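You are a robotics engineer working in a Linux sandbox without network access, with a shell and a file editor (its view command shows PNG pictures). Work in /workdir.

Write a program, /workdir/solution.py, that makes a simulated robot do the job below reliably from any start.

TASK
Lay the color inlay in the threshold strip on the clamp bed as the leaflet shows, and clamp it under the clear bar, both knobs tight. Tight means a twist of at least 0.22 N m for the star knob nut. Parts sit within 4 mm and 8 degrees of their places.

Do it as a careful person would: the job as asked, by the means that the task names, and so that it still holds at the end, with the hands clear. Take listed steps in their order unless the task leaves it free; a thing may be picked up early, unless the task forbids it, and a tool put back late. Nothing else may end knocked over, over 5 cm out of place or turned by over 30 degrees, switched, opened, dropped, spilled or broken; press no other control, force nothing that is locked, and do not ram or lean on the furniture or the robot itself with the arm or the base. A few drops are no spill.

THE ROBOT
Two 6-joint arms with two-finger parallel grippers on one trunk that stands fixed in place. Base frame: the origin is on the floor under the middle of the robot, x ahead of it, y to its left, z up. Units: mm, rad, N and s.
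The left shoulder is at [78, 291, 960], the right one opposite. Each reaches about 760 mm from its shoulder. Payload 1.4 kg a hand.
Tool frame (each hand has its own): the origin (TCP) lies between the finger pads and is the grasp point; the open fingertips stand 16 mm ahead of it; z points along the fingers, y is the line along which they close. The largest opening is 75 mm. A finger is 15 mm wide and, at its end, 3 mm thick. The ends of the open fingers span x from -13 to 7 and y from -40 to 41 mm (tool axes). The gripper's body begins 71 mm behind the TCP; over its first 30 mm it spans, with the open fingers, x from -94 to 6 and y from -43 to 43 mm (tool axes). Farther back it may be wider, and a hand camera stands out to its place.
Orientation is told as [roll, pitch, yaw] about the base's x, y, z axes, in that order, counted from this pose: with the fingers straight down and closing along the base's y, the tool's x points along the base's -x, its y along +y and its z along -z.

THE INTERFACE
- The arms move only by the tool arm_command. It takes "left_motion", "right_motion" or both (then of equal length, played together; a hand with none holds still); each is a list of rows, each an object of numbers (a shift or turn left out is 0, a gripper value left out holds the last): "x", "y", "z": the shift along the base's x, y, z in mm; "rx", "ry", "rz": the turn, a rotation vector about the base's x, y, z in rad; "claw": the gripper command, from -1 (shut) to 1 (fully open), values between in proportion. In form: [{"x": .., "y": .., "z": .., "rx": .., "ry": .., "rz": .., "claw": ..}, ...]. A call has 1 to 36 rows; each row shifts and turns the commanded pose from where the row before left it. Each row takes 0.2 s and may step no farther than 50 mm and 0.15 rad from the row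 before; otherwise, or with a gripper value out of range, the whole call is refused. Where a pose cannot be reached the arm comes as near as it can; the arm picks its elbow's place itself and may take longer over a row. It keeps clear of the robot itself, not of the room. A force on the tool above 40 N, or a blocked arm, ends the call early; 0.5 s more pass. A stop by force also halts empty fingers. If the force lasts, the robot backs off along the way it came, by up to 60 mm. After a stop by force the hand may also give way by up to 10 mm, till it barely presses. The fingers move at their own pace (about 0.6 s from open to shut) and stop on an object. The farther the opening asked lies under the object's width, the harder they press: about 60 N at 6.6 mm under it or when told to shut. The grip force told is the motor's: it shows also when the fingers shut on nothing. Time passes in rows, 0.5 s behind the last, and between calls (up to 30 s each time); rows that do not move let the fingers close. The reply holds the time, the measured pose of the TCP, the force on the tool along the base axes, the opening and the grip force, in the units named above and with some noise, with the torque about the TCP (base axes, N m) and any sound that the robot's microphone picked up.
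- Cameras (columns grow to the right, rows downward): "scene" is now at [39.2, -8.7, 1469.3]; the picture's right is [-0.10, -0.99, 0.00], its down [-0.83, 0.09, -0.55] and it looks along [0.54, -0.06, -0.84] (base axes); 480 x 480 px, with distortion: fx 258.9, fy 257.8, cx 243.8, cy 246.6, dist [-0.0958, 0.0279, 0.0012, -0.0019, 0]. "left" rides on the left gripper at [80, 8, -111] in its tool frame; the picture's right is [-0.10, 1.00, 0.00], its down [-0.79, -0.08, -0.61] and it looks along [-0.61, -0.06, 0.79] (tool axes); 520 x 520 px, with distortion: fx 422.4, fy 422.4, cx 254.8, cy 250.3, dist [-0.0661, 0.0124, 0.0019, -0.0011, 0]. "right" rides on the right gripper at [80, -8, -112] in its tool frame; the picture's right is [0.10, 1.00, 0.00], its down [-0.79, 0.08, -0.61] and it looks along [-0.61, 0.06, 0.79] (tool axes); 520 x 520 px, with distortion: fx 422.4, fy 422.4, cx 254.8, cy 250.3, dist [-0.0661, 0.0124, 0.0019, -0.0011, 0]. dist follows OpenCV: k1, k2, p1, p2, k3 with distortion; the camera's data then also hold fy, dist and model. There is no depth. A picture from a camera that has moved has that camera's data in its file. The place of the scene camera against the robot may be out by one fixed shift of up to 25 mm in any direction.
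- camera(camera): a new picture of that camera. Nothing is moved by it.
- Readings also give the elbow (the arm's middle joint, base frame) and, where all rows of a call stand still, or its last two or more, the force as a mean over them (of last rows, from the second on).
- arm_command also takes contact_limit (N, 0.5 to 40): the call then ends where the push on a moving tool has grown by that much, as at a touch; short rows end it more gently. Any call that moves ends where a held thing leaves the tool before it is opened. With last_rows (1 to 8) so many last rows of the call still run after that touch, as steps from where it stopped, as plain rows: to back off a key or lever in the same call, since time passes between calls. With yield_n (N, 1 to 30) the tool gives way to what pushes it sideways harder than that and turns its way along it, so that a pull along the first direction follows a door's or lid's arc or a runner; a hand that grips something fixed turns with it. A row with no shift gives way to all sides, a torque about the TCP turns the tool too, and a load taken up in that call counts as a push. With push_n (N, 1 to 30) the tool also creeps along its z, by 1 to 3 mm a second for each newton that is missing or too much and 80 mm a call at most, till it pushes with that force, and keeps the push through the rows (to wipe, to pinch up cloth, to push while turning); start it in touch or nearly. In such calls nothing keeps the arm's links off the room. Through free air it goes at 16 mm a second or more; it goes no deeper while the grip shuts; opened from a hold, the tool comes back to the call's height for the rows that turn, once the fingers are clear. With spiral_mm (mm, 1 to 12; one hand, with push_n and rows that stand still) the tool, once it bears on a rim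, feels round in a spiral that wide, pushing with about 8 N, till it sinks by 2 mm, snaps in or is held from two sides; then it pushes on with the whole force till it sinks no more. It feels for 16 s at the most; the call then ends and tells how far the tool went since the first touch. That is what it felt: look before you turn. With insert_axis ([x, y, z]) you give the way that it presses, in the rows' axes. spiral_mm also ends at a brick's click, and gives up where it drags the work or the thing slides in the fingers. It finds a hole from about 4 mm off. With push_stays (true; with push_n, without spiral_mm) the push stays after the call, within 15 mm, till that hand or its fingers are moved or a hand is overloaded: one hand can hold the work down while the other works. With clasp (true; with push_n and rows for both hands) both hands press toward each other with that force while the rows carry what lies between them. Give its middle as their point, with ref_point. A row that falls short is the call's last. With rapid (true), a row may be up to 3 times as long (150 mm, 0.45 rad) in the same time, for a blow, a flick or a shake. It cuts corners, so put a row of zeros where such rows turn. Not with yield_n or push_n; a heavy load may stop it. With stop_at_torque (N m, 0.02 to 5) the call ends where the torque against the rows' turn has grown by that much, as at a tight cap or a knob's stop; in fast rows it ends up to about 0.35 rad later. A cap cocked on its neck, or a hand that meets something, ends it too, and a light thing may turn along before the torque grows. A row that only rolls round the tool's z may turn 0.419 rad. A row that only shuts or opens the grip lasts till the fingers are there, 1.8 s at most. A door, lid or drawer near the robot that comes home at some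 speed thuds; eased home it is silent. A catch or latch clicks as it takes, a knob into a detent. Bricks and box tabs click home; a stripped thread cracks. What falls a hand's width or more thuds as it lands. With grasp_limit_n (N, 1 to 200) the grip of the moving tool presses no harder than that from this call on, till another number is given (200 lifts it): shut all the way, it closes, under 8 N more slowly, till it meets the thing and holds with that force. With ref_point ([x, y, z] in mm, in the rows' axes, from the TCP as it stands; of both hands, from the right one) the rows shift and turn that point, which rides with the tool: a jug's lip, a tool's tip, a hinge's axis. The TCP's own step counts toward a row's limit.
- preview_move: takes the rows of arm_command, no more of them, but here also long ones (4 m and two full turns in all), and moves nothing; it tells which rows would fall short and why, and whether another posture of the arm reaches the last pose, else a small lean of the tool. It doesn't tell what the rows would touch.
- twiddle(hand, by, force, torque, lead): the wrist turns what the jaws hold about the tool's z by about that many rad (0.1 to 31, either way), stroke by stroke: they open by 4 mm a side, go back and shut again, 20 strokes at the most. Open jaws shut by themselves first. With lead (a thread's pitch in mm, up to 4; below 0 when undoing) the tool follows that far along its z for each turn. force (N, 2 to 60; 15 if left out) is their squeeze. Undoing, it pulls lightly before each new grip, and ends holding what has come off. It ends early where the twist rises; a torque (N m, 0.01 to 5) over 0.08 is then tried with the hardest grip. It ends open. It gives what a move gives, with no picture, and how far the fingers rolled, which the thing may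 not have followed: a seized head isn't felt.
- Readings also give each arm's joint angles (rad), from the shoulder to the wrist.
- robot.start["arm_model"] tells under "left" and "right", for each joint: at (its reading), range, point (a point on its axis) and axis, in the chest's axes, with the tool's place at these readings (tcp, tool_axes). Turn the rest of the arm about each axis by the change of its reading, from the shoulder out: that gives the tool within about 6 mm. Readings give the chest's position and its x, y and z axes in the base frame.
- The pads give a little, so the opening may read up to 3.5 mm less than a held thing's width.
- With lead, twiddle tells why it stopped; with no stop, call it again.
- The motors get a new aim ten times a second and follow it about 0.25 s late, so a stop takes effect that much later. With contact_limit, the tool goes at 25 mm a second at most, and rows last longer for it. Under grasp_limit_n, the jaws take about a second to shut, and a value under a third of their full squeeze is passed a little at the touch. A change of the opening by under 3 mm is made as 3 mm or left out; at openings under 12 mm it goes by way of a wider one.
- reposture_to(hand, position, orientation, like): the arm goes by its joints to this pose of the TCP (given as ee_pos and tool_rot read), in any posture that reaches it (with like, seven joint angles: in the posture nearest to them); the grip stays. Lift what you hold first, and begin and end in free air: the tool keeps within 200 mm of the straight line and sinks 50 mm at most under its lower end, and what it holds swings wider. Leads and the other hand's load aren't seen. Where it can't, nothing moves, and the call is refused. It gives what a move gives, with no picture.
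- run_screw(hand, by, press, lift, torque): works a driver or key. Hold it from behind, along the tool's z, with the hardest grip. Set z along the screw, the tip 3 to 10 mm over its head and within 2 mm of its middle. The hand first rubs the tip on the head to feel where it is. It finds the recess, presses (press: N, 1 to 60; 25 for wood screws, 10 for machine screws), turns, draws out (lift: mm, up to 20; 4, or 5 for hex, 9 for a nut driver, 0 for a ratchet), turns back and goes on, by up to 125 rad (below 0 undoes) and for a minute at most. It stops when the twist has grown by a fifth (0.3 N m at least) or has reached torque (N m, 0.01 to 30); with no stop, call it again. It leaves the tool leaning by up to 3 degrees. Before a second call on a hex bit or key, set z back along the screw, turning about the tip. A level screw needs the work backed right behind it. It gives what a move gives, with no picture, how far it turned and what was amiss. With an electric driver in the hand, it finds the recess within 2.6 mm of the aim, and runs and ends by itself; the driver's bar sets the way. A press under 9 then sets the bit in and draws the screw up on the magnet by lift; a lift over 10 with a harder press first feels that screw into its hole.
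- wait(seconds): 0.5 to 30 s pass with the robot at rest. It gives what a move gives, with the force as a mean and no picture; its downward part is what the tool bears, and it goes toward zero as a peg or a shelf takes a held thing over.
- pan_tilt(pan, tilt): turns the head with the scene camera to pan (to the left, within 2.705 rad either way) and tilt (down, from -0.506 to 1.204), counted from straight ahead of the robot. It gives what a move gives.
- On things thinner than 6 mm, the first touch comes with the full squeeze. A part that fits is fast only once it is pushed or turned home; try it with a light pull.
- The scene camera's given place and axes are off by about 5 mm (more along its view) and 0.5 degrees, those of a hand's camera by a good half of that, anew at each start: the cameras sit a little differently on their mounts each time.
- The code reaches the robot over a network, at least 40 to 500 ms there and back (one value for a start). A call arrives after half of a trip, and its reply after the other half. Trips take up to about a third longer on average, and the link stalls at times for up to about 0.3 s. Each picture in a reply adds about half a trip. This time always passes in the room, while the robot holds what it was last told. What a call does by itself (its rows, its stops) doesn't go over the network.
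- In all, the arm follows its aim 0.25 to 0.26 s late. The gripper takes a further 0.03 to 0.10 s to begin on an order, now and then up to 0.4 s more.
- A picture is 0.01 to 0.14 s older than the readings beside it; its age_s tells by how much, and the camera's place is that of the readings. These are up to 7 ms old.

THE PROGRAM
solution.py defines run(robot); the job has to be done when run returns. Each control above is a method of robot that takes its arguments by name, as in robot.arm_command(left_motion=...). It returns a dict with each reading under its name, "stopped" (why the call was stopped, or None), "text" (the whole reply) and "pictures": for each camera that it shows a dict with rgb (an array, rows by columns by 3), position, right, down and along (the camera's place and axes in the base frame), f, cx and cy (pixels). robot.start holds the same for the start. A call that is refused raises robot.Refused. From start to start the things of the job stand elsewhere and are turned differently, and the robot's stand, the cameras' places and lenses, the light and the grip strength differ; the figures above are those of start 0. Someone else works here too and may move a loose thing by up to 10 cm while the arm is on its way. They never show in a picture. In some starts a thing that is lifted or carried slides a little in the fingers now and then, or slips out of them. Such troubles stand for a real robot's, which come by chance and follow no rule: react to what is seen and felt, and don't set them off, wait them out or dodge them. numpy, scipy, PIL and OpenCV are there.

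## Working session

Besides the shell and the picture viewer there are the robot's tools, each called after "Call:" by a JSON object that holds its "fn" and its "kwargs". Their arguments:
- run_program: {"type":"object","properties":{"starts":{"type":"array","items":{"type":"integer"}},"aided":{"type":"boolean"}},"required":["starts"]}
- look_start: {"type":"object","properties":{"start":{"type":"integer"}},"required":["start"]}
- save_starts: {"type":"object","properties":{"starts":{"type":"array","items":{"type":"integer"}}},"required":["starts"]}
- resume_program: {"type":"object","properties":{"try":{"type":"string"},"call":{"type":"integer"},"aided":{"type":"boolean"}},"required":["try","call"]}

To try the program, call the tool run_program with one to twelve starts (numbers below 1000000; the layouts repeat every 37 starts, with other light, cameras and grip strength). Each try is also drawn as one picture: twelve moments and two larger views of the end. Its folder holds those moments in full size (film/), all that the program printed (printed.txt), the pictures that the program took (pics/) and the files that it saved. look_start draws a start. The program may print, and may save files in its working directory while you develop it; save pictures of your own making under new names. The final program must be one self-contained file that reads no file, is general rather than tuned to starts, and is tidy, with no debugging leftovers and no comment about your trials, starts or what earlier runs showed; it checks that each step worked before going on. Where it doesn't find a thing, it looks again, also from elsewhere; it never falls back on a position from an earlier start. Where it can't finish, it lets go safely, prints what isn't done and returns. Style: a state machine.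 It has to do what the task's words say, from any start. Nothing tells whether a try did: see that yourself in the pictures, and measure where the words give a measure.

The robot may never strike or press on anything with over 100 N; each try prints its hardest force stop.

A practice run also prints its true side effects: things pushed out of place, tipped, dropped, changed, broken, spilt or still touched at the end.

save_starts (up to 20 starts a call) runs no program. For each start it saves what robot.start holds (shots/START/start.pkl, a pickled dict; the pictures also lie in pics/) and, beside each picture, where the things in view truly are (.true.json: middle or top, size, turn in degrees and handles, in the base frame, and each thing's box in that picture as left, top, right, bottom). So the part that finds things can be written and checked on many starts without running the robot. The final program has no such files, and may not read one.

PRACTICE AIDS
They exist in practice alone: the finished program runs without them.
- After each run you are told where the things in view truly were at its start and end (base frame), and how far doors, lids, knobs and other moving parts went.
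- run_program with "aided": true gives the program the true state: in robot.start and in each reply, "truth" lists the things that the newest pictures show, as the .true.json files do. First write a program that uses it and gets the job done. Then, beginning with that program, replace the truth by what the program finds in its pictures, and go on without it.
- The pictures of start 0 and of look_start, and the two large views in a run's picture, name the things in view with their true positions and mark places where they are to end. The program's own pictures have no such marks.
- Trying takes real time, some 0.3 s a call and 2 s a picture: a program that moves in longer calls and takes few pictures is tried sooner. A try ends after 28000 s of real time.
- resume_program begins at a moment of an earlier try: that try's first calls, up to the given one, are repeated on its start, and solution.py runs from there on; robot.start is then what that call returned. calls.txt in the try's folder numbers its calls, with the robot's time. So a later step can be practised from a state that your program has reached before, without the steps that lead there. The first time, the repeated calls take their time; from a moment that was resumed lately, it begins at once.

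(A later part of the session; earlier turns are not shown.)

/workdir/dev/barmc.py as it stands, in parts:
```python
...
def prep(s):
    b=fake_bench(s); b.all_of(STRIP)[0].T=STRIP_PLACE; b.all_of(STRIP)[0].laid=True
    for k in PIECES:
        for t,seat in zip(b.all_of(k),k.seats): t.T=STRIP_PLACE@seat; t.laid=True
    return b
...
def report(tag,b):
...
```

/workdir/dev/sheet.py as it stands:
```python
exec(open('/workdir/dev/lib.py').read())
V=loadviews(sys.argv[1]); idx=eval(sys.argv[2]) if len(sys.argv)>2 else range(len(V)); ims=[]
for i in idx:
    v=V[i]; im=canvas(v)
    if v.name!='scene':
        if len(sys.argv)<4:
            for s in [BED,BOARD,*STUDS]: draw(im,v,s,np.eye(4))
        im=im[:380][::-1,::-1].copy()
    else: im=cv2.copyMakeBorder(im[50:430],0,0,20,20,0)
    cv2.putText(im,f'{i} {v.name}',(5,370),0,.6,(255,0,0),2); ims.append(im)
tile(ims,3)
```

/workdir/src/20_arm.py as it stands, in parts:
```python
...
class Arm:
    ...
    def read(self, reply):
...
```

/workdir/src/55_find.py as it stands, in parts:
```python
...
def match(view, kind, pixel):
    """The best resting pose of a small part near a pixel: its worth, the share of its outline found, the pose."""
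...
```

View /tmp/m.png

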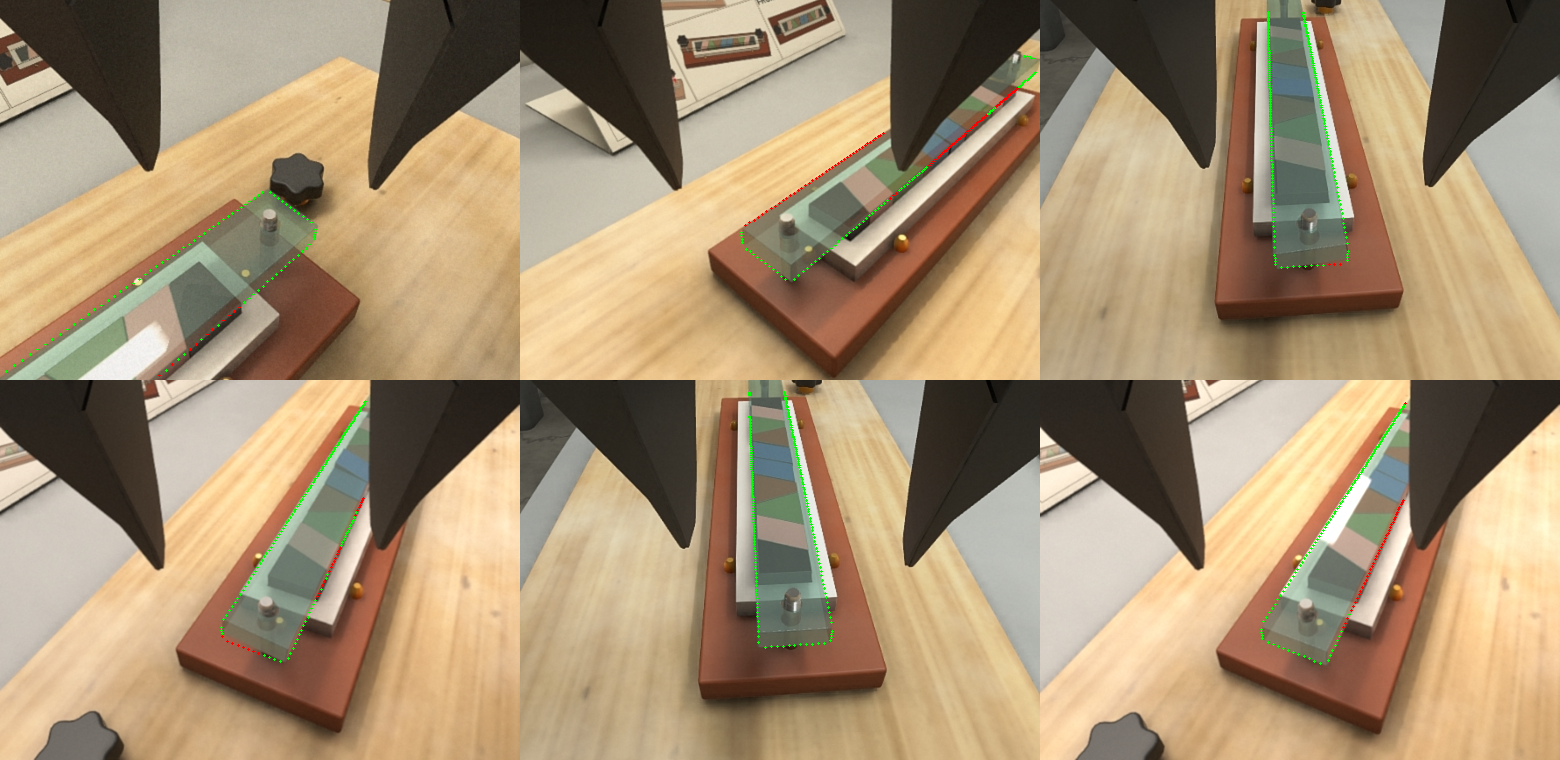

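```bash
cd /workdir && grep -v '^     move' runs/037_start4/dbg.txt | awk '/STATE FIND .*bar., 0/{f=1} f' | head -70 | cut -c1-170; echo; echo =====7;  grep -v '^     move' runs/037_start7/dbg.txt | awk '/STATE FIND .*bar., 0/{f=1} f' | head -110 | cut -c1-170
```

```text
STATE FIND ('bar', 0) call 448 t=907 cpu=66 rss=1192
STATE FETCH ('bar', 0) call 448 t=907 cpu=66 rss=1192
clasp inf
tow 2.83 left y-120 l0 r25 [207.6 211.8  17.2] y-120 l0 r20 [180.  211.1  27. ]
look 93 left (1.0, 21) at [185.  231.2  72.9] moved [0. 0. 0. 0. 0. 0.]
  way 2 0.98 163 0.28 [160.9 141.8  -3.1] 7.54
     press [-3.5 -0.1 -3.8  0.1  0.9 -0.1]
  towed [ -4.2   5.3 -10.9   0.2   1.    0.3]
STATE FIND ('bar', 0) call 458 t=943 cpu=71 rss=1192
look 94 left (0.95, 135) at [ 15.3 154.4 228.7] moved [-0.4 -0.6  0.1 -0.1 -0.  -0. ]
slab bar 1.87 1.44 [144. 141.]
  way 2 0.98 250 0.75 [142.8 142.5  -1.3] 13.28
STATE FETCH ('bar', 0) call 460 t=948 cpu=71 rss=1192
clasp inf
tow 1.91 left y-120 l0 r20 [181.3 219.4  15.9] y-120 l0 r10 [148.7 218.   27.7]
look 95 left (1.0, 14) at [162.3 225.9  75.5] moved [0. 0. 0. 0. 0. 0.]
  way 2 0.87 165 1.2 [142.7 140.6  -2.1] 11.74
     press [-2.1  0.6 -3.2  0.1  0.6  0.3]
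  towed [-5.9  1.6 -8.8  0.2  1.4  0.1]
STATE FIND ('bar', 0) call 471 t=980 cpu=75 rss=1192
look 96 left (0.97, 176) at [ -3.1 152.4 229.3] moved [-0.2 -0.4  0.2 -0.1 -0.1 -0. ]
slab bar 0.44 1.44 [ -3. 168.]
look 97 left (1.0, 69) at [ 48.  127.  214.1] moved [ 0.2  0.   0.1 -0.  -0.   0. ]
slab bar 0.44 1.44 [ -3. 168.]
look 98 left (1.0, 237) at [-108.9  219.   247.1] moved [-0.2  0.1 -0.  -0.1 -0.   0. ]
slab bar 0.96 0.04 [ 90. 471.]
  way 1 0.75 107 0.03 [ 95.6 479.9 -12. ] 0.01
STATE FETCH ('bar', 0) call 477 t=990 cpu=76 rss=1192
clasp inf
tow 4.6 left y-90 l0 r20 [209.8 451.   15. ] y-90 l0 r15 [176.6 451.   15.4]
look 99 left (1.0, 7) at [188.7 449.2  72.2] moved [0. 0. 0. 0. 0. 0.]
  way 1 0.07 8 0.02 [ 95.5 477.5 -12. ] 0.0
SETBACK the bar is not where it was
STATE RECOVER ('bar', 0) call 479 t=997 cpu=78 rss=1192
STATE CHOOSE ('bar', 0) call 486 t=1006 cpu=78 rss=1192
STATE FIND ('bar', 0) call 486 t=1006 cpu=78 rss=1192
look 100 left (1.0, 77) at [-13.2 395.  244.7] moved [ 0.1  0.3 -0.1 -0.  -0.   0.1]
slab bar 0.43 1.48 [-39. 393.]
look 101 left (0.99, 131) at [-166.4  441.9  248.8] moved [ 0.   0.9 -0.4  0.1  0.1  0. ]
slab bar 0.47 2.66 [-42. 165.]
look 102 left (1.0, 70) at [ 54.3 252.3 235. ] moved [ 0.1 -0.3 -0.  -0.1 -0.   0. ]
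slab bar 0.45 2.66 [-87. 189.]
look 103 left (1.0, 202) at [-142.5  244.8  247.6] moved [-0.1 -0.3 -0.3 -0.1  0.  -0. ]
slab bar 0.52 2.27 [135.   0.]
look 104 left (0.98, 389) at [-75.   72.1 233.5] moved [-0.3 -0.1  0.1 -0.  -0.  -0. ]
slab bar 0.5 0.0 [216. 477.]
look 105 left (0.87, 214) at [-276.1  233.3  248. ] moved [-0.  -0.4 -0.7 -0.1  0.2  0. ]
slab bar 0.62 0.61 [-189.  -24.]
look 106 right (1.0, 81) at [ 38.7 -39.6 210.1] moved [ 0.4  0.1  0.3  0.  -0.1  0. ]
slab bar 0.62 0.61 [-189.  -24.]
look 107 right (0.94, 292) at [-199.9  -30.8  240.7] moved [-0.4  0.1 -0.2 -0.1  0.  -0. ]
slab bar 0.56 2.4 [  90. -228.]
look 108 right (0.97, 318) at [ -29.5 -210.2  242.6] moved [-0.1  0.1  0.5 -0.1 -0.   0.1]
slab bar 0.64 3.1 [213. 471.]
look 109 right (0.94, 198) at [-298.3  -53.4  241.4] moved [-1.2  0.1 -0.3  0.   0.1 -0. ]
slab bar 0.95 0.0 [213. 474.]
  way 1 0.56 157 0.02 [227.3 480.7 -12. ] 0.0
STATE FETCH ('bar', 0) call 507 t=1047 cpu=82 rss=1192
clasp inf
tow 15.33 left y-45 l0 r50 [218.3 442.5   9.9] y-45 l0 r50 [171.8 442.5   9.9]
look 110 left (0.0, 0) at [184.7 411.1  50.8] moved [0. 0. 0. 0. 0. 0.]
  way 1 0.39 63 0.0 [227.4 474.8 -12. ] 0.0
SETBACK the bar is not where it was
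STATE RECOVER ('bar', 0) call 510 t=1061 cpu=84 rss=1192
STATE CHOOSE ('bar', 0) call 517 t=1070 cpu=84 rss=1192
STATE FIND ('bar', 0) call 517 t=1070 cpu=84 rss=1192
look 111 left (1.0, 53) at [ 42.9 379.1 229.7] moved [ 0.1 -0.5  0.1 -0.  -0.  -0. ]
slab bar 0.41 1.44 [ 45. 390.]
look 112 left (1.0, 71) at [ 35.6 187.  217.1] moved [ 0.1  0.   0.1 -0.  -0.   0. ]
slab bar 0.41 1.44 [ 45. 390.]

=====7
STATE FIND ('bar', 0) call 518 t=1100 cpu=80 rss=1200
STATE FETCH ('bar', 0) call 518 t=1100 cpu=80 rss=1200
clasp inf
tow 9.1 right y-90 l0 r55 [ 195.5 -137.1   10.4] y-90 l0 r40 [ 152.6 -137.1   24. ]
look 105 right (1.0, 12) at [ 148.7 -134.    52.2] moved [0. 0. 0. 0. 0. 0.]
  way 2 1.0 124 0.78 [162.1 -67.3  -4.3] 9.23
     press [-1.5  0.  -2.1 -0.3  0.7  0.2]
  towed [ -4.1  -5.4 -11.5  -0.5   1.5  -0.7]
STATE FIND ('bar', 0) call 527 t=1134 cpu=82 rss=1200
look 106 right (0.97, 187) at [-36.5 -65.8 192.6] moved [-0.1  0.4 -0.   0.   0.   0. ]
slab bar 1.36 1.44 [165. -66.]
  way 2 0.78 198 4.97 [164.9 -61.5  -5. ] 4.16
STATE FETCH ('bar', 0) call 529 t=1138 cpu=83 rss=1200
clasp 5.19 [-124.8    0.     7.8] 28.12 ['y0 l0 r-60', 'y180 l0 r42']
tow 12.93 right y-90 l0 r65 [184.2 -25.7  10.7] y-90 l0 r45 [129.  -25.7  23. ]
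look 107 right (1.0, 15) at [133.8 -20.9  48.7] moved [0. 0. 0. 0. 0. 0.]
  way 2 0.96 88 3.85 [155.9 -59.7  -3.9] 6.69
     press [-2.4 -0.3 -6.2 -0.4  0.8  0.3]
  towed [ -3.   -5.2 -13.2  -0.8   1.2  -0.4]
STATE FIND ('bar', 0) call 539 t=1171 cpu=85 rss=1200
look 108 right (0.98, 189) at [-36.9 -65.4 192.8] moved [ 0.2  0.3  0.1  0.  -0.  -0. ]
slab bar 1.58 1.53 [153. -66.]
  way 1 0.7 179 0.08 [163.5 -67.2 -11.9] 0.01
  way 2 0.45 115 0.08 [152.9 -62.9  -5.4] 15.77
STATE FETCH ('bar', 0) call 541 t=1176 cpu=85 rss=1200
clasp 4.39 [-124.4    0.     6.6] 24.01 ['y0 l0 r-53', 'y180 l0 r40']
tow 2.41 right y-90 l0 r35 [ 142.5 -248.9    8. ] y-90 l0 r40 [ 146.1 -172.     7.1]
look 109 right (1.0, 35) at [ 111.5 -245.8   63.7] moved [ 0.6  0.1  0.6 -0.  -0.1  0. ]
  way 1 0.6 29 0.01 [163.6 -68.3 -12. ] 0.0
  way 2 0.48 22 0.36 [159.2 -64.9  -5.7] 12.38
SETBACK the bar is not where it was
STATE RECOVER ('bar', 0) call 543 t=1182 cpu=87 rss=1200
STATE CHOOSE ('bar', 0) call 550 t=1192 cpu=87 rss=1200
STATE FIND ('bar', 0) call 550 t=1192 cpu=87 rss=1200
look 110 right (0.98, 187) at [-36.1 -66.3 192. ] moved [ 0.   0.3 -0.1 -0.   0.   0. ]
slab bar 1.57 1.53 [153. -66.]
  way 1 0.7 179 0.08 [163.5 -67.3 -11.9] 0.02
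  way 2 0.4 101 0.16 [153.8 -63.7  -5.4] 15.67
STATE FETCH ('bar', 0) call 552 t=1196 cpu=88 rss=1200
clasp 4.4 [-124.4    0.     6.6] 24.01 ['y0 l0 r-53', 'y180 l0 r40']
tow 2.39 right y-90 l0 r35 [ 142.5 -248.9    8. ] y-90 l0 r40 [ 146.1 -172.1    7.1]
look 111 right (1.0, 35) at [ 110.7 -246.4   62.1] moved [ 0.4  0.1  0.4 -0.  -0.1  0. ]
  way 1 0.6 28 0.01 [163.8 -68.3 -12. ] 0.0
  way 2 0.48 22 0.27 [159.3 -64.8  -5.6] 12.36
SETBACK the bar is not where it was
STATE RECOVER ('bar', 0) call 554 t=1203 cpu=90 rss=1200
STATE CHOOSE ('bar', 0) call 561 t=1212 cpu=90 rss=1200
STATE FIND ('bar', 0) call 561 t=1212 cpu=90 rss=1200
look 112 right (0.97, 188) at [-36.  -67.1 190.4] moved [-0.   0.2 -0.2 -0.   0.1  0. ]
slab bar 1.57 1.53 [153. -66.]
  way 1 0.7 177 0.09 [163.5 -67.2 -11.9] 0.02
  way 2 0.41 103 0.26 [154.7 -63.6  -5.4] 15.45
STATE FETCH ('bar', 0) call 563 t=1217 cpu=90 rss=1200
clasp 4.38 [-124.4    0.     6.6] 24.01 ['y0 l0 r-53', 'y180 l0 r40']
tow 2.39 right y-90 l0 r35 [ 142.6 -248.8    8. ] y-90 l0 r40 [ 146.1 -172.     7.1]
look 113 right (1.0, 35) at [ 110.9 -246.7   63.8] moved [ 0.3  0.   0.2 -0.  -0.   0. ]
  way 1 0.62 29 0.0 [163.3 -68.2 -12. ] 0.0
  way 2 0.49 22 0.37 [159.1 -64.8  -5.7] 12.35
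SETBACK the bar is not where it was
STATE RECOVER ('bar', 0) call 565 t=1223 cpu=92 rss=1200
STATE CHOOSE ('bar', 0) call 572 t=1233 cpu=92 rss=1200
STATE FIND ('bar', 0) call 572 t=1233 cpu=92 rss=1200
look 114 right (0.99, 194) at [-36.3 -65.9 190.4] moved [ 0.1  0.2  0.  -0.   0.   0. ]
slab bar 1.54 1.53 [153. -66.]
  way 1 0.7 177 0.07 [163.5 -67.3 -11.9] 0.01
  way 2 0.4 102 0.19 [154.  -63.5  -5.4] 15.61
STATE FETCH ('bar', 0) call 574 t=1237 cpu=93 rss=1200
clasp 4.4 [-124.4    0.     6.6] 24.01 ['y0 l0 r-53', 'y180 l0 r40']
tow 2.38 right y-90 l0 r35 [ 142.5 -248.9    8. ] y-90 l0 r40 [ 146.1 -172.1    7.1]
look 115 right (1.0, 35) at [ 111.1 -245.9   63. ] moved [ 0.2  0.   0.2 -0.  -0.   0. ]
  way 1 0.6 28 0.01 [163.3 -67.9 -12. ] 0.0
  way 2 0.48 22 0.4 [158.8 -64.6  -5.7] 12.35
SETBACK the bar is not where it was
STATE RECOVER ('bar', 0) call 576 t=1244 cpu=95 rss=1200
STATE CHOOSE ('bar', 0) call 583 t=1254 cpu=95 rss=1200
STATE FIND ('bar', 0) call 583 t=1254 cpu=95 rss=1200
look 116 right (0.98, 191) at [-36.1 -66.2 191.2] moved [ 0.  -0.  -0.2 -0.   0.1 -0. ]
slab bar 1.57 1.53 [153. -66.]
  way 1 0.7 179 0.1 [163.5 -67.3 -11.9] 0.02
  way 2 0.42 107 0.24 [154.7 -63.6  -5.4] 15.61
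STATE FETCH ('bar', 0) call 585 t=1258 cpu=95 rss=1200
clasp 4.39 [-124.4    0.     6.6] 24.01 ['y0 l0 r-53', 'y180 l0 r40']
tow 2.39 right y-90 l0 r35 [ 142.6 -249.     8. ] y-90 l0 r40 [ 146.1 -172.1    7.1]
look 117 right (1.0, 35) at [ 112.6 -246.2   64.4] moved [ 0.  0.  0. -0. -0.  0.]
  way 1 0.6 28 0.01 [163.4 -67.9 -12. ] 0.0
  way 2 0.48 22 0.31 [159.1 -64.6  -5.6] 12.38
SETBACK the bar is not where it was
STATE RECOVER ('bar', 0) call 587 t=1265 cpu=97 rss=1200
STATE CHOOSE ('bar', 0) call 594 t=1274 cpu=97 rss=1200
STATE FIND ('bar', 0) call 594 t=1274 cpu=97 rss=1200
look 118 right (0.97, 189) at [-36.3 -66.  189.6] moved [ 0.1  0.   0.1 -0.  -0.   0. ]
slab bar 1.54 1.53 [153. -66.]
  way 1 0.7 178 0.09 [163.4 -67.2 -11.9] 0.02
  way 2 0.53 134 0.12 [152.7 -63.   -5.5] 15.6
STATE FETCH ('bar', 0) call 596 t=1279 cpu=98 rss=1200
clasp 4.39 [-124.4    0.     6.6] 24.01 ['y0 l0 r-53', 'y180 l0 r40']
tow 2.37 right y-90 l0 r35 [ 142.4 -248.8    8. ] y-90 l0 r40 [ 146.  -172.     7.1]
look 119 right (1.0, 35) at [ 111.6 -246.    64.9] moved [ 0.2 -0.1  0.2  0.  -0.  -0. ]
  way 1 0.6 28 0.01 [163.3 -68.1 -12. ] 0.0
  way 2 0.5 23 0.31 [159.2 -64.6  -5.6] 12.38
SETBACK the bar is not where it was
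STATE RECOVER ('bar', 0) call 598 t=1285 cpu=100 rss=1200
STATE CHOOSE ('bar', 0) call 605 t=1295 cpu=100 rss=1200
STATE FIND ('bar', 0) call 605 t=1295 cpu=100 rss=1200
look 120 right (0.98, 191) at [-36.3 -66.3 190.4] moved [ 0.1  0.1 -0.   0.   0.  -0. ]
slab bar 1.57 1.53 [153. -66.]
  way 1 0.69 176 0.07 [163.5 -67.4 -11.9] 0.01
  way 2 0.41 105 0.25 [154.4 -63.5  -5.4] 15.46
STATE FETCH ('bar', 0) call 607 t=1299 cpu=100 rss=1200
clasp 4.4 [-124.4    0.     6.6] 24.01 ['y0 l0 r-53', 'y180 l0 r40']
```

```bash
cd /workdir && grep -v '^     move' runs/037_start12/dbg.txt | awk '/STATE TIGHTEN/{f=1} f' | head -130 | cut -c1-150
```

```text
STATE TIGHTEN None call 729 t=1558 cpu=110 rss=1168
screw left 3.44 -36.0 -20.0 40.0
screw right 1.65 -30.0 10.0 70.0
look 140 left (0.95, 108) at [ -4.6 160.7 112.3] moved [ 0.1 -0.1 -0.1 -0.1  0.   0. ]
  twist 59.94 -28.25 [-0.1 -0.7 -1.6 -0.1 -0.   0.4] 0.07 34.0
  twist 59.83 -60.0 [-0.4 -1.5 -1.5  0.1  0.1  0.2] 0.05 34.0
  twist 59.62 -60.0 [ 0.4 -2.9 -1.5  0.2  0.   0.3] 0.09 34.0
  twist 59.41 -60.0 [ 0.3 -3.1 -0.5 -0.3 -0.6  0.7] 0.05 34.0
  twist 59.21 -60.0 [ 0.7 -3.6 -0.9  0.2  0.   0.3] 0.06 34.2
  twist 59.0 -60.0 [ 0.4 -2.9  1.  -0.3 -0.   0.2] 0.05 34.2
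  twist 58.79 -60.0 [ 0.7 -3.5  0.9 -0.  -0.3  0. ] 0.02 34.0
  twist 58.58 -60.0 [ 0.3 -2.3  0.4  0.7 -0.1  0. ] 0.01 34.0
  twist 58.37 -60.0 [-0.5 -1.7  1.6  0.4 -0.   0.6] 0.05 33.8
  twist 58.16 -60.0 [ 0.5 -3.3  0.8 -0.1 -0.4  0.3] 0.06 33.8
  twist 57.96 -60.0 [ 0.5 -2.8  0.2  0.1 -0.   0. ] 0.06 34.0
  twist 57.75 -60.0 [ 0.7 -3.5 -0.  -0.1 -0.1  0.5] 0.01 34.0
  twist 57.54 -60.0 [ 0.3 -2.3 -0.1  0.2 -0.1  0.5] 0.02 34.0
  twist 57.33 -60.0 [ 0.6 -2.5  1.5  0.3 -0.2 -0.4] 0.08 34.0
  twist 57.12 -60.0 [-0.9 -0.7 -1.7  0.6  0.1  0.2] 0.06 34.0
  twist 56.91 -60.0 [-0.  -2.3 -1.5 -0.4 -0.4  0.6] 0.09 34.0
  twist 56.71 -60.0 [ 0.2 -2.8  0.1 -0.3 -0.4  0.8] 0.05 34.2
  twist 56.5 -60.0 [-0.  -2.1  0.2  0.3  0.1 -0.1] 0.05 34.2
  twist 56.29 -60.0 [ 0.5 -2.9 -1.2 -0.2  0.1  0. ] 0.01 34.2
  twist 56.08 -60.0 [-1.  -0.5 -2.9  0.7 -0.1  0. ] 0.06 34.2
  twist 55.87 -60.0 [-0.8 -1.3  0.8  0.2 -0.1  0.7] 0.04 34.2
  twist 55.66 -60.0 [-1.1 -1.6 -1.5  0.2  0.1  0.7] 0.02 34.2
  twist 55.46 -60.0 [ 0.1 -1.9  0.6  0.2 -0.1 -0. ] 0.04 34.3
look 141 right (0.94, 269) at [  -4.7 -160.3  113.5] moved [ 0.5 -0.7  0.4 -0.1 -0.  -0.1]
  twist 60.01 52.23 [ 0.4 -1.  -1.8  0.1  0.   0.7] 0.01 34.0
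  twist 59.62 -60.0 [-0.3 -0.4 -1.5  1.   0.3 -0.4] 0.01 34.0
  twist 59.21 -60.0 [-0.2 -1.1 -1.   0.8  0.2 -0.4] 0.01 34.2
  twist 58.79 -60.0 [ 0.1 -2.2 -0.6  0.3 -0.1 -0. ] -0.01 34.3
  twist 58.37 -60.0 [-0.  -2.2  1.2  0.1 -0.1 -0. ] -0.04 34.2
  twist 57.96 -60.0 [-0.  -2.2 -0.4  0.5 -0.  -0.2] 0.02 34.2
  twist 57.54 -60.0 [-0.7 -0.8  0.4  0.5  0.1  0.2] 0.03 34.0
  twist 57.12 -60.0 [-1.2  0.3 -0.8  1.2  0.3 -0.4] 0.02 34.0
  twist 56.71 -60.0 [-0.1 -2.  -1.2  0.8  0.4 -0.1] -0.03 34.2
  twist 56.29 -60.0 [ 0.  -1.4  0.2  0.8  0.4 -0.4] 0.06 34.2
  twist 55.87 -60.0 [ 0.7 -3.7  0.4  0.7 -0.  -0.9] -0.06 34.2
  twist 55.46 -60.0 [-0.5 -1.8  0.5  0.5  0.3  0.1] -0.02 34.3
  twist 55.04 -60.0 [-1.1 -1.2 -0.6  1.   0.2 -0.4] -0.01 34.2
  twist 54.62 -60.0 [-0.2 -1.7 -0.9  0.9  0.3 -0. ] 0.06 34.2
  twist 54.21 -60.0 [-0.5 -1.7 -2.2  0.9  0.4 -0.4] 0.0 34.2
  twist 54.1 30.0 [-1.3 -2.5 -1.9  0.2  0.2  0.9] 0.01 34.2
  twist 54.0 0.0 [-1.9 -1.  -1.7  0.   0.9  0.7] 0.03 34.2
  twist 53.89 -30.0 [-2.  -0.4 -1.6  0.6  0.8  0.4] 0.03 34.2
  twist 53.79 -60.0 [-1.5 -0.5 -1.3  1.1  0.5  0. ] 0.03 34.2
  twist 53.69 30.0 [ 0.2 -1.6  0.7 -0.1  0.   0.6] 0.0 34.2
  twist 53.58 0.0 [-0.1 -0.9  0.4 -0.1  0.3  0.5] 0.02 34.2
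  twist 53.48 -30.0 [-0.3 -1.   1.   0.1  0.4  0.1] 0.03 34.2
  twist 53.37 -60.0 [-0.9 -1.1  0.8  0.6  0.3  0.4] 0.0 34.2
  twist 53.27 30.0 [ 0.7 -1.9 -0.3  0.1  0.   1. ] 0.04 34.2
  twist 53.16 0.0 [ 0.3 -1.6 -0.6  0.1  0.3  1.1] 0.0 34.2
  twist 53.06 -30.0 [ 0.  -1.6 -0.4  0.5  0.6  1. ] 0.13 34.2
  twist 52.96 -60.0 [-0.6 -1.5 -0.2  1.   1.   1.4] 0.38 34.2
  twist 52.94 55.0 [ 0.2  0.7  0.   0.8 -0.7  2.1] 0.27 34.2
  twist 53.03 80.0 [-0.   1.1 -0.2 -0.1  0.5 -0.9] -0.06 34.2
  twist 53.36 55.0 [ 0.5  1.5 -0.5 -0.6 -0.4  0.3] -0.07 34.2
look 142 left (0.99, 75) at [ -5.4 155.4 106.7] moved [ 0.2 -0.4 -0.3 -0.   0.1 -0. ]
  twist 55.43 -8.0 [ 0.7 -0.9  1.   0.2 -0.2  0.7] 0.07 34.2
  twist 55.25 -60.0 [ 0.3 -2.9  0.9 -0.3 -0.3  0. ] 0.08 34.2
  twist 55.04 -60.0 [-0.3 -2.2 -0.3  0.4  0.4  0.4] 0.06 34.2
  twist 54.83 -60.0 [ 0.1 -2.8  0.4  0.3  0.2  0.4] 0.03 34.0
  twist 54.62 -60.0 [-0.9 -1.5 -1.8  0.4 -0.3  0. ] 0.06 34.2
  twist 54.41 -60.0 [-0.7 -1.8  0.5  0.4  0.   0.6] 0.06 34.0
  twist 54.21 -60.0 [-0.3 -2.3  1.7  0.1  0.   0.5] 0.07 34.2
  twist 54.1 -30.0 [-1.6 -1.1 -2.1  0.4  0.3  0.5] 0.08 34.2
  twist 54.0 -60.0 [-1.  -0.3 -1.9  0.4  0.2 -0.2] 0.05 34.2
  twist 53.89 -30.0 [-0.4 -1.2 -0.   0.3  0.2  0.6] 0.09 34.2
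  twist 53.79 -60.0 [-0.4 -1.4  0.6  0.6  0.2  0.2] 0.12 34.2
  twist 53.69 -30.0 [-0.5 -1.3 -1.6  0.2 -0.   0.9] 0.09 34.2
  twist 53.58 -60.0 [-0.3 -1.5 -1.2  0.3  0.   0.7] 0.14 34.2
  twist 53.48 -30.0 [-0.8 -1.2 -0.5  0.2  0.4  1.6] 0.21 34.2
  twist 53.44 -42.0 [-0.9 -1.  -0.5  0.2  0.3  1.8] 0.22 34.2
  twist 53.39 -54.0 [ 0.3  0.1 -0.4  0.4  1.1  4.9] 0.95 35.4
  twist 53.38 -59.0 [ 0.3  2.6 -0.   0.6  1.1  5.1] 0.94 35.5
look 143 right (0.41, 98) at [  -7.1 -158.1  104.8] moved [0. 0. 0. 0. 0. 0.]
SETBACK the knob is not on its stud
STATE RECOVER None call 1104 t=2299 cpu=112 rss=1168
STATE CHOOSE None call 1111 t=2309 cpu=112 rss=1168
STATE FIND ('knob', 1) call 1111 t=2309 cpu=112 rss=1168
look 144 right (0.45, 99) at [-129.3 -155.2  234.3] moved [0. 0. 0. 0. 0. 0.]
  found knob 13.36 [ -32.  -144.    52.9] -12.54 1.39
STATE TAKE ('knob', 1) call 1113 t=2312 cpu=130 rss=1168
plan knob right 1.58 y107 l-18 r-1 [ -31.1 -148.4   72.5] 46.58
look 145 right (0.37, 96) at [ -36.6 -143.8  119.4] moved [0. 0. 0. 0. 0. 0.]
SETBACK the knob is not where it was
STATE RECOVER ('knob', 1) call 1115 t=2335 cpu=157 rss=1168
STATE CHOOSE ('knob', 1) call 1117 t=2364 cpu=157 rss=1168
STATE FIND ('knob', 1) call 1117 t=2364 cpu=157 rss=1168
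look 146 right (0.33, 97) at [-125.4 -157.2  247.5] moved [0. 0. 0. 0. 0. 0.]
  found knob 13.21 [ -32.8 -145.1   53.1] 47.2 0.77
STATE TAKE ('knob', 1) call 1119 t=2369 cpu=167 rss=1168
plan knob right 1.69 y107 l-18 r-1 [ -31.7 -149.4   72.7] 46.58
look 147 right (0.39, 101) at [ -36.  -144.1  120.9] moved [0. 0. 0. 0. 0. 0.]
SETBACK the knob is not where it was
STATE RECOVER ('knob', 1) call 1121 t=2384 cpu=193 rss=1168
STATE CHOOSE ('knob', 1) call 1123 t=2412 cpu=193 rss=1168
STATE FIND ('knob', 1) call 1123 t=2412 cpu=193 rss=1168
look 148 right (0.36, 103) at [-126.9 -157.1  248. ] moved [0. 0. 0. 0. 0. 0.]
  found knob 13.91 [ -32.8 -144.2   53.1] -12.84 0.75
STATE TAKE ('knob', 1) call 1125 t=2416 cpu=199 rss=1168
plan knob right 1.71 y107 l-18 r-1 [ -31.7 -148.5   72.7] 46.58
look 149 right (0.38, 98) at [ -35.9 -142.4  119.8] moved [0. 0. 0. 0. 0. 0.]
SETBACK the knob is not where it was
STATE RECOVER ('knob', 1) call 1127 t=2427 cpu=230 rss=1168
STATE CHOOSE ('knob', 1) call 1129 t=2460 cpu=230 rss=1168
STATE FIND ('knob', 1) call 1129 t=2460 cpu=230 rss=1168
look 150 right (0.37, 108) at [-127.1 -156.8  249.4] moved [0. 0. 0. 0. 0. 0.]
  found knob 13.71 [ -32.9 -145.2   53.1] 167.07 0.77
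STATE TAKE ('knob', 1) call 1131 t=2464 cpu=236 rss=1168
plan knob right 1.69 y107 l-18 r-1 [ -31.9 -149.5   72.7] 46.58
look 151 right (0.36, 93) at [ -37.6 -145.4  120.2] moved [0. 0. 0. 0. 0. 0.]
SETBACK the knob is not where it was
STATE RECOVER ('knob', 1) call 1133 t=2476 cpu=261 rss=1168
STATE CHOOSE ('knob', 1) call 1135 t=2503 cpu=261 rss=1168
STATE FIND ('knob', 1) call 1135 t=2503 cpu=261 rss=1168
look 152 right (0.36, 103) at [-127.2 -156.4  248.2] moved [0. 0. 0. 0. 0. 0.]
  found knob 13.55 [ -32.9 -143.9   53.1] -12.37 0.8
STATE TAKE ('knob', 1) call 1137 t=2508 cpu=267 rss=1168
plan knob right 1.69 y108 l-18 r-1 [ -31.8 -148.2   72.7] 46.58
look 153 right (0.39, 101) at [ -35.7 -143.   121. ] moved [0. 0. 0. 0. 0. 0.]
SETBACK the knob is not where it was
STATE RECOVER ('knob', 1) call 1139 t=2519 cpu=292 rss=1168
STATE CHOOSE ('knob', 1) call 1141 t=2546 cpu=292 rss=1168
STATE FIND ('knob', 1) call 1141 t=2546 cpu=292 rss=1168
look 154 right (0.39, 112) at [-127.5 -157.5  248.6] moved [0. 0. 0. 0. 0. 0.]
  found knob 13.14 [ -32.9 -144.7   53.1] -73.11 0.75
STATE TAKE ('knob', 1) call 1143 t=2551 cpu=299 rss=1168
plan knob right 1.72 y107 l-18 r-1 [ -31.8 -149.    72.7] 46.58
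```

```bash
cd /workdir && python3 - <<'E'
import glob,re
for f in sorted(glob.glob('runs/03[4-7]_*/dbg.txt')):
    L=open(f).read().split('\n')
    if not any('twist' in l for l in L): continue
    out=[];cur=[];prev=None
    for l in L:
        if l.startswith('look') and cur: out.append((cur,l.split('moved')[1],l.split()[3])); cur=[]
        if l.startswith('  twist'):
            m=re.match(r'  twist (\S+) (\S+) \[(.*)\] (\S+) (\S+)',l); cur.append((float(m[1]),float(m[4]),float(m[3].split()[5])))
    if cur: out.append((cur,'',''))
    print(f.split('/')[1])
    for cur,mv,sh in out:
        k=next((i for i,c in enumerate(cur) if c[1]>0.14),len(cur)-1)
        print('   ',' '.join(f'{c[0]:.2f}:{c[1]:.2f}' for c in cur[max(0,k-1):][:12]),'|',sh,mv[:24])
E
```

```text
034_start11
    55.30:0.02 55.04:0.04 | (0.97,  [-0.3 -0.6  0.  -0.   0
    52.99:0.14 52.90:0.28 52.88:0.31 | (0.93,  [-0.9 -0.4  0.3 -0.   0
    55.01:0.06 54.93:0.17 54.84:0.15 54.75:0.17 54.68:0.27 54.59:0.35 54.50:0.39 54.41:0.49 54.39:0.50 | (0.89,  [ 1.1 -0.9 -0.3 -0.  -0
    52.86:1.02 52.83:1.09 |  
036_start17
    55.72:0.06 55.30:0.02 | (0.98,  [ 0.4 -1.1  0.1  0.1 -0
    53.20:0.01 53.10:0.17 53.05:0.24 53.04:0.33 53.27:-0.09 53.45:-0.08 | (0.99,  [-0.4 -0.  -0.1 -0.1  0
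    53.53:0.09 53.43:1.32 53.41:1.47 | (0.95,  [ 0.8 -0.8  0.2  0.   0
    53.43:0.30 53.38:0.56 53.37:0.60 | (0.99,  [-0.2 -0.1 -0.1 -0.1  0
    53.38:1.04 53.36:1.06 |  
037_start10
    55.56:-0.02 55.35:0.03 | (1.0,  [ 0.2  0.2  0.1 -0.  -0
    53.06:0.11 52.96:0.23 52.94:0.27 53.13:0.00 53.34:-0.02 53.36:-0.01 | (1.0,  [-0.1  0.2 -0.5  0.   0
    53.58:0.11 53.48:0.91 53.46:0.96 | (0.77,  [-0.4  0.3  0.1  0.   0
    53.33:0.33 53.29:0.56 53.27:0.50 53.23:0.84 53.21:1.04 | (0.96,  [0.  0.5 0.1 0.  0.  0.
    53.43:1.11 53.41:1.31 |  
037_start12
    55.66:0.02 55.46:0.04 | (0.94,  [ 0.5 -0.7  0.4 -0.1 -0
    53.06:0.13 52.96:0.38 52.94:0.27 53.03:-0.06 53.36:-0.07 | (0.99,  [ 0.2 -0.4 -0.3 -0.   0
    53.58:0.14 53.48:0.21 53.44:0.22 53.39:0.95 53.38:0.94 | (0.41,  [0. 0. 0. 0. 0. 0.]
037_start13
    55.86:0.03 55.44:0.04 | (0.97,  [-0.2 -0.4  0.1 -0.  -0
    53.03:0.09 52.92:0.39 52.90:0.45 53.10:-0.08 53.32:-0.06 | (1.0,  [-0.3 -0.5  0.4 -0.  -0
    53.77:0.13 53.67:0.16 53.63:0.23 53.58:0.22 53.54:0.26 53.50:0.30 53.46:0.28 53.42:0.76 53.40:1.23 | (0.96,  [-1.  -0.3  0.5  0.   0
    53.29:0.64 53.28:1.05 | (1.0,  [-0.3 -0.3  0.1 -0.1 -0
    53.37:0.96 53.36:1.22 |  
037_start2
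    55.75:0.07 55.33:0.04 | (1.0,  [ 0.  -0.3 -0.1 -0.  -0
    53.20:0.03 53.10:0.16 53.05:0.27 53.04:0.34 53.45:-0.04 | (0.98,  [-0.1 -0.4 -0.1 -0.1  0
    53.56:0.12 53.46:1.19 53.44:1.39 | (0.87,  [ 0.2 -0.7 -0.3 -0.   0
    53.43:0.35 53.38:0.53 53.37:0.70 | (0.95,  [ 0.2 -0.2 -0.1 -0.1 -0
    53.41:0.94 53.40:1.26 |  
037_start6
    55.60:0.04 55.39:0.05 | (1.0,  [-0.   0.1  0.1  0.  -0
    53.10:0.09 52.99:0.31 52.97:0.41 53.16:0.05 53.37:-0.01 53.39:-0.05 | (1.0,  [-0.1 -0.3 -0.  -0.   0
    53.62:0.12 53.51:0.22 53.47:1.04 53.45:1.33 | (1.0,  [ 0.5 -0.   0.2  0.   0
    53.36:0.60 53.35:0.66 | (1.0,  [ 0.3  0.6 -0.1  0.  -0
    53.42:1.00 53.41:1.33 |  
037_start7
    55.56:0.06 55.35:0.03 | (0.99,  [-0. -0.  0.  0. -0.  0
    53.16:0.02 53.06:0.16 53.02:0.20 52.98:0.41 52.96:0.45 53.13:-0.05 53.34:0.00 53.38:-0.07 | (1.0,  [ 0.4  0.3  0.3 -0.1 -0
    53.58:0.12 53.48:0.26 53.44:0.67 53.42:1.05 | (0.84,  [-0.5  0.1 -0.   0.   0
    53.35:0.67 53.33:0.84 | (1.0,  [ 0.4  0.4  0.3 -0.   0
    53.39:0.90 53.37:1.18 |  
037_start8
    55.68:0.05 55.27:0.04 | (0.96,  [-0.3 -0.9  0.2 -0.1  0
    53.01:0.12 52.90:0.17 52.86:0.25 52.85:0.36 53.08:-0.03 53.26:-0.02 | (0.98,  [-0.4  0.4 -0.1  0.   0
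    54.02:0.12 53.91:0.20 53.87:0.20 53.83:0.22 53.79:0.24 53.74:0.22 53.70:0.24 53.66:0.36 53.62:0.33 53.60:0.37 53.56:0.42 53.52:0.45 | (1.0,  [-0.9 -0.5 -0.7 -0.   0
    53.23:0.80 53.22:1.12 | (0.99,  [-0.5 -0.1  0.3 -0.  -0
    53.39:1.10 53.37:1.35 |  
```

```bash
cd /workdir && python3 dev/sheet.py runs/037_start4 "[93,94,95,96,97,98]" plain; cp /tmp/m.png /tmp/m1.png; python3 dev/sheet.py runs/037_start7 "[105,106,107,108,109,121]" plain; python3 -c "
import cv2,numpy as np
cv2.imwrite('/tmp/m.png',np.vstack([cv2.imread('/tmp/m1.png'),cv2.imread('/tmp/m.png')]))"
```

```text
(no output)
```

View /tmp/m.png

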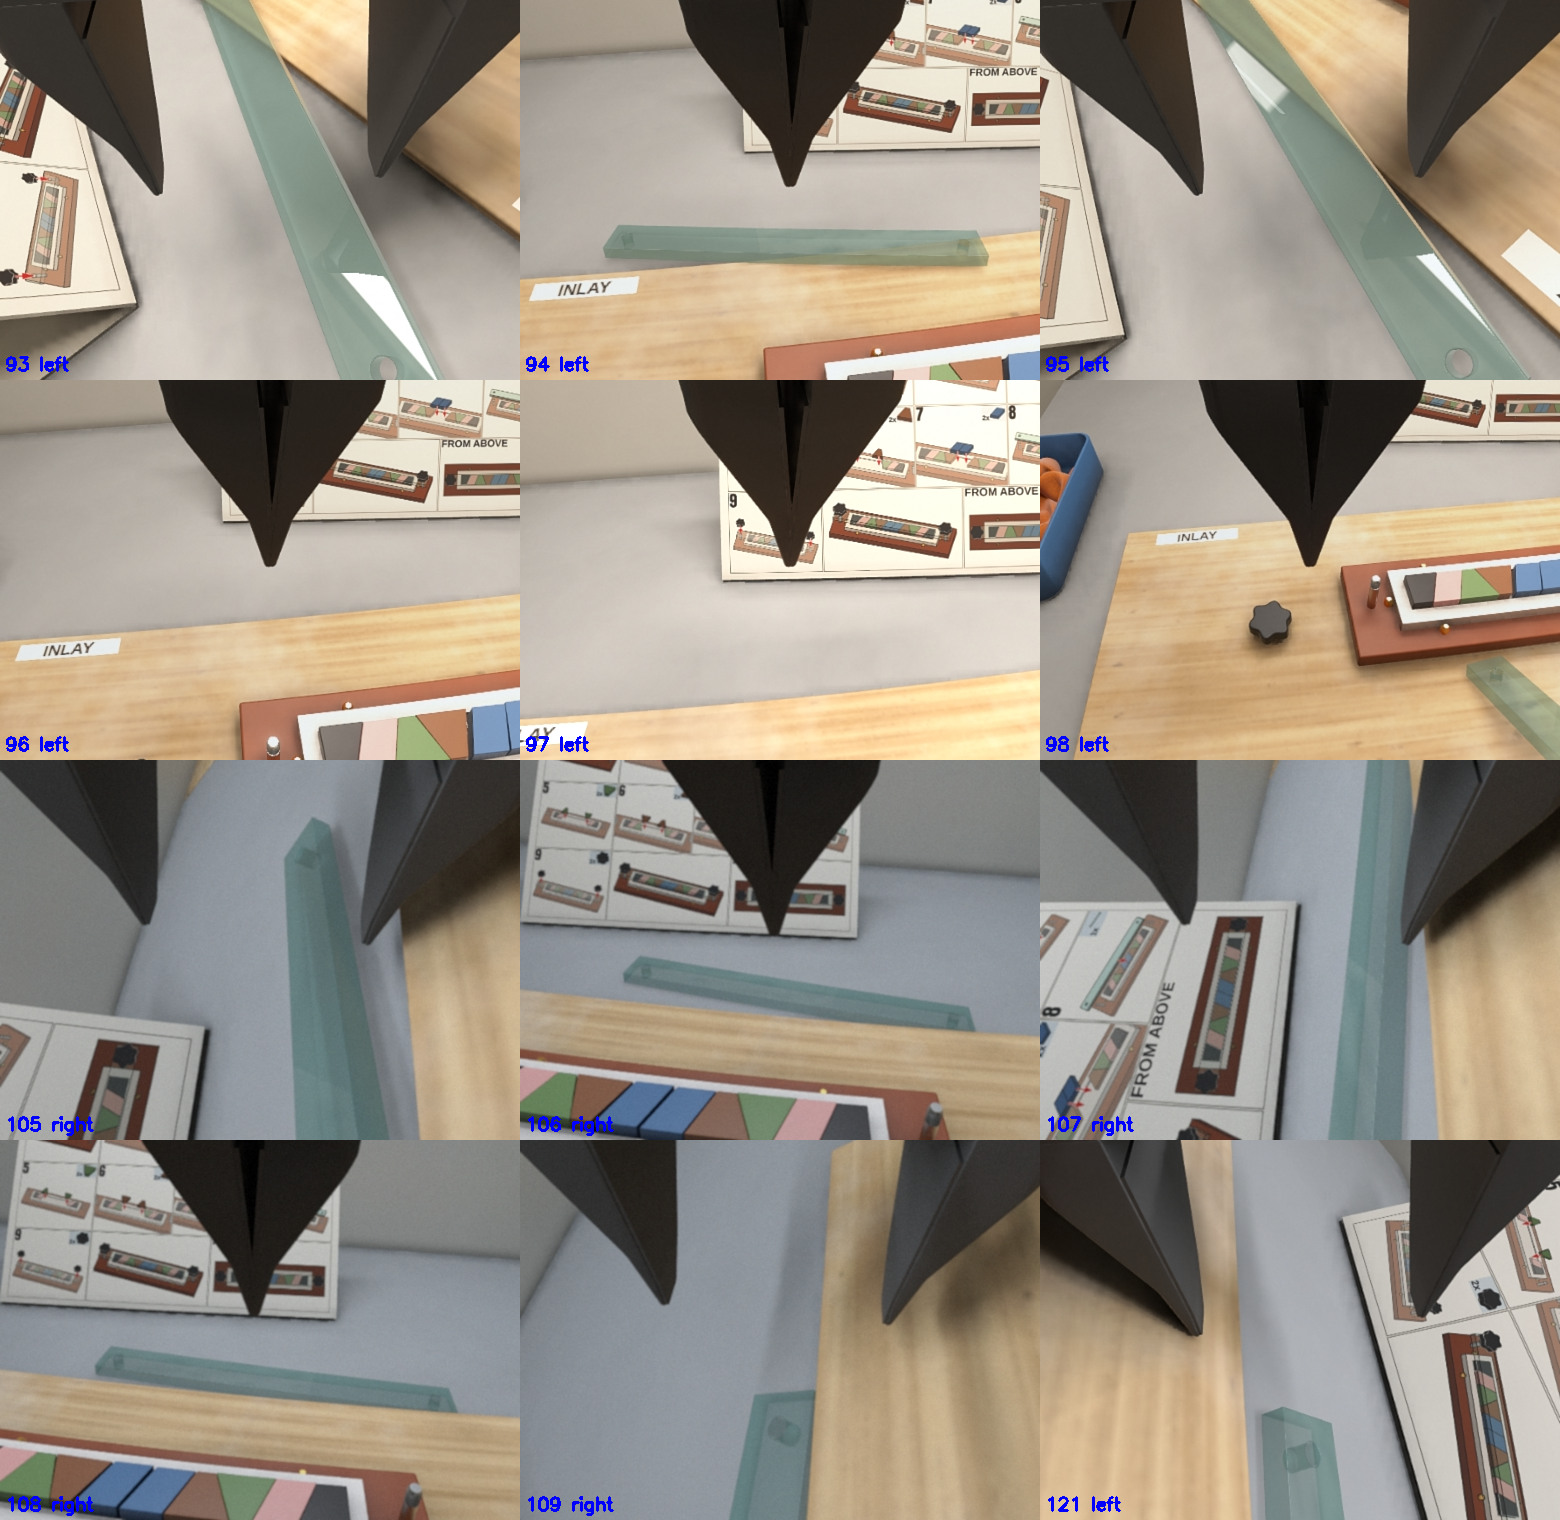

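```bash
cd /workdir && cat dev/barmc.py; cat > /tmp/a.py <<'E'
__name__='x'; exec(open('/workdir/dev/barmc.py').read())
for s in range(20):
    b=prep(s); print(s,BEDS[s],end=' '); report(b)
E
timeout 550 python3 /tmp/a.py
```

```text
exec(open('/workdir/dev/fake.py').read())
INL=True
def prep(s):
    b=fake_bench(s); b.all_of(STRIP)[0].T=STRIP_PLACE; b.all_of(STRIP)[0].laid=True
    for k in PIECES:
        for t,seat in zip(b.all_of(k),k.seats): t.T=STRIP_PLACE@seat; t.laid=True
    return b
def rest(x,y,yaw):
    T,_=lyings(BAR,np.array([x,y,0.]),[0],[np.radians(yaw)],degrees(3,30,1)); return T[unrest(BAR,T).argmin()]
def report(tag,b):
    bar=b.all_of(BAR)[0]; t0=time.time(); pl=Planner(b,bar,BAR_PLACE); p=pl.pick(); t1=time.time(); c=Clasp(b,pl)
    s='-'
    if p:
        ih=inverse(p.T)@p.swung
        s='%.1f %s %s sw%d sh%d lay%.1f'%(p.cost,p.arm.name[0],desc(p.T),np.degrees(wrap(heading(p.swung)-heading(bar.T))),inverse(ih)[0,3],pl.laying(p.arm,ih[None])[0][0])
    print(tag,np.rint(bar.middle[:2]),round(np.degrees(heading(bar.T))%180),'|',s,'| clasp %.1f'%c.cost,*([c.landing[:2,3],round(np.degrees(tilt(c.landing))),[describe(h) for h in c.holds]] if c.cost<99 else []),'t %.1f %.1f'%(t1-t0,time.time()-t1),flush=True)
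    if min(p.cost if p else 99,c.cost)>EASY:
        t=Tow(b,bar,min(p.cost if p else 99,c.cost)>16); print(tag,'    tow %.1f'%t.cost,*([t.arm.name[0],describe(t.first),t.first[:3,3],describe(t.last),t.last[:3,3]] if t.cost<99 else []),flush=True)
    return p,c
if __name__=='__main__' and len(sys.argv)<2:
    for s in range(20):
        b=prep(s)
        if b.all_of(BAR)[0].T is not None: report((s,BEDS[s]),b)
0 (567, -70) Traceback (most recent call last):
  File "/tmp/a.py", line 3, in <module>
    b=prep(s); print(s,BEDS[s],end=' '); report(b)
                                         ~~~~~~^^^
TypeError: report() missing 1 required positional argument: 'b'
```

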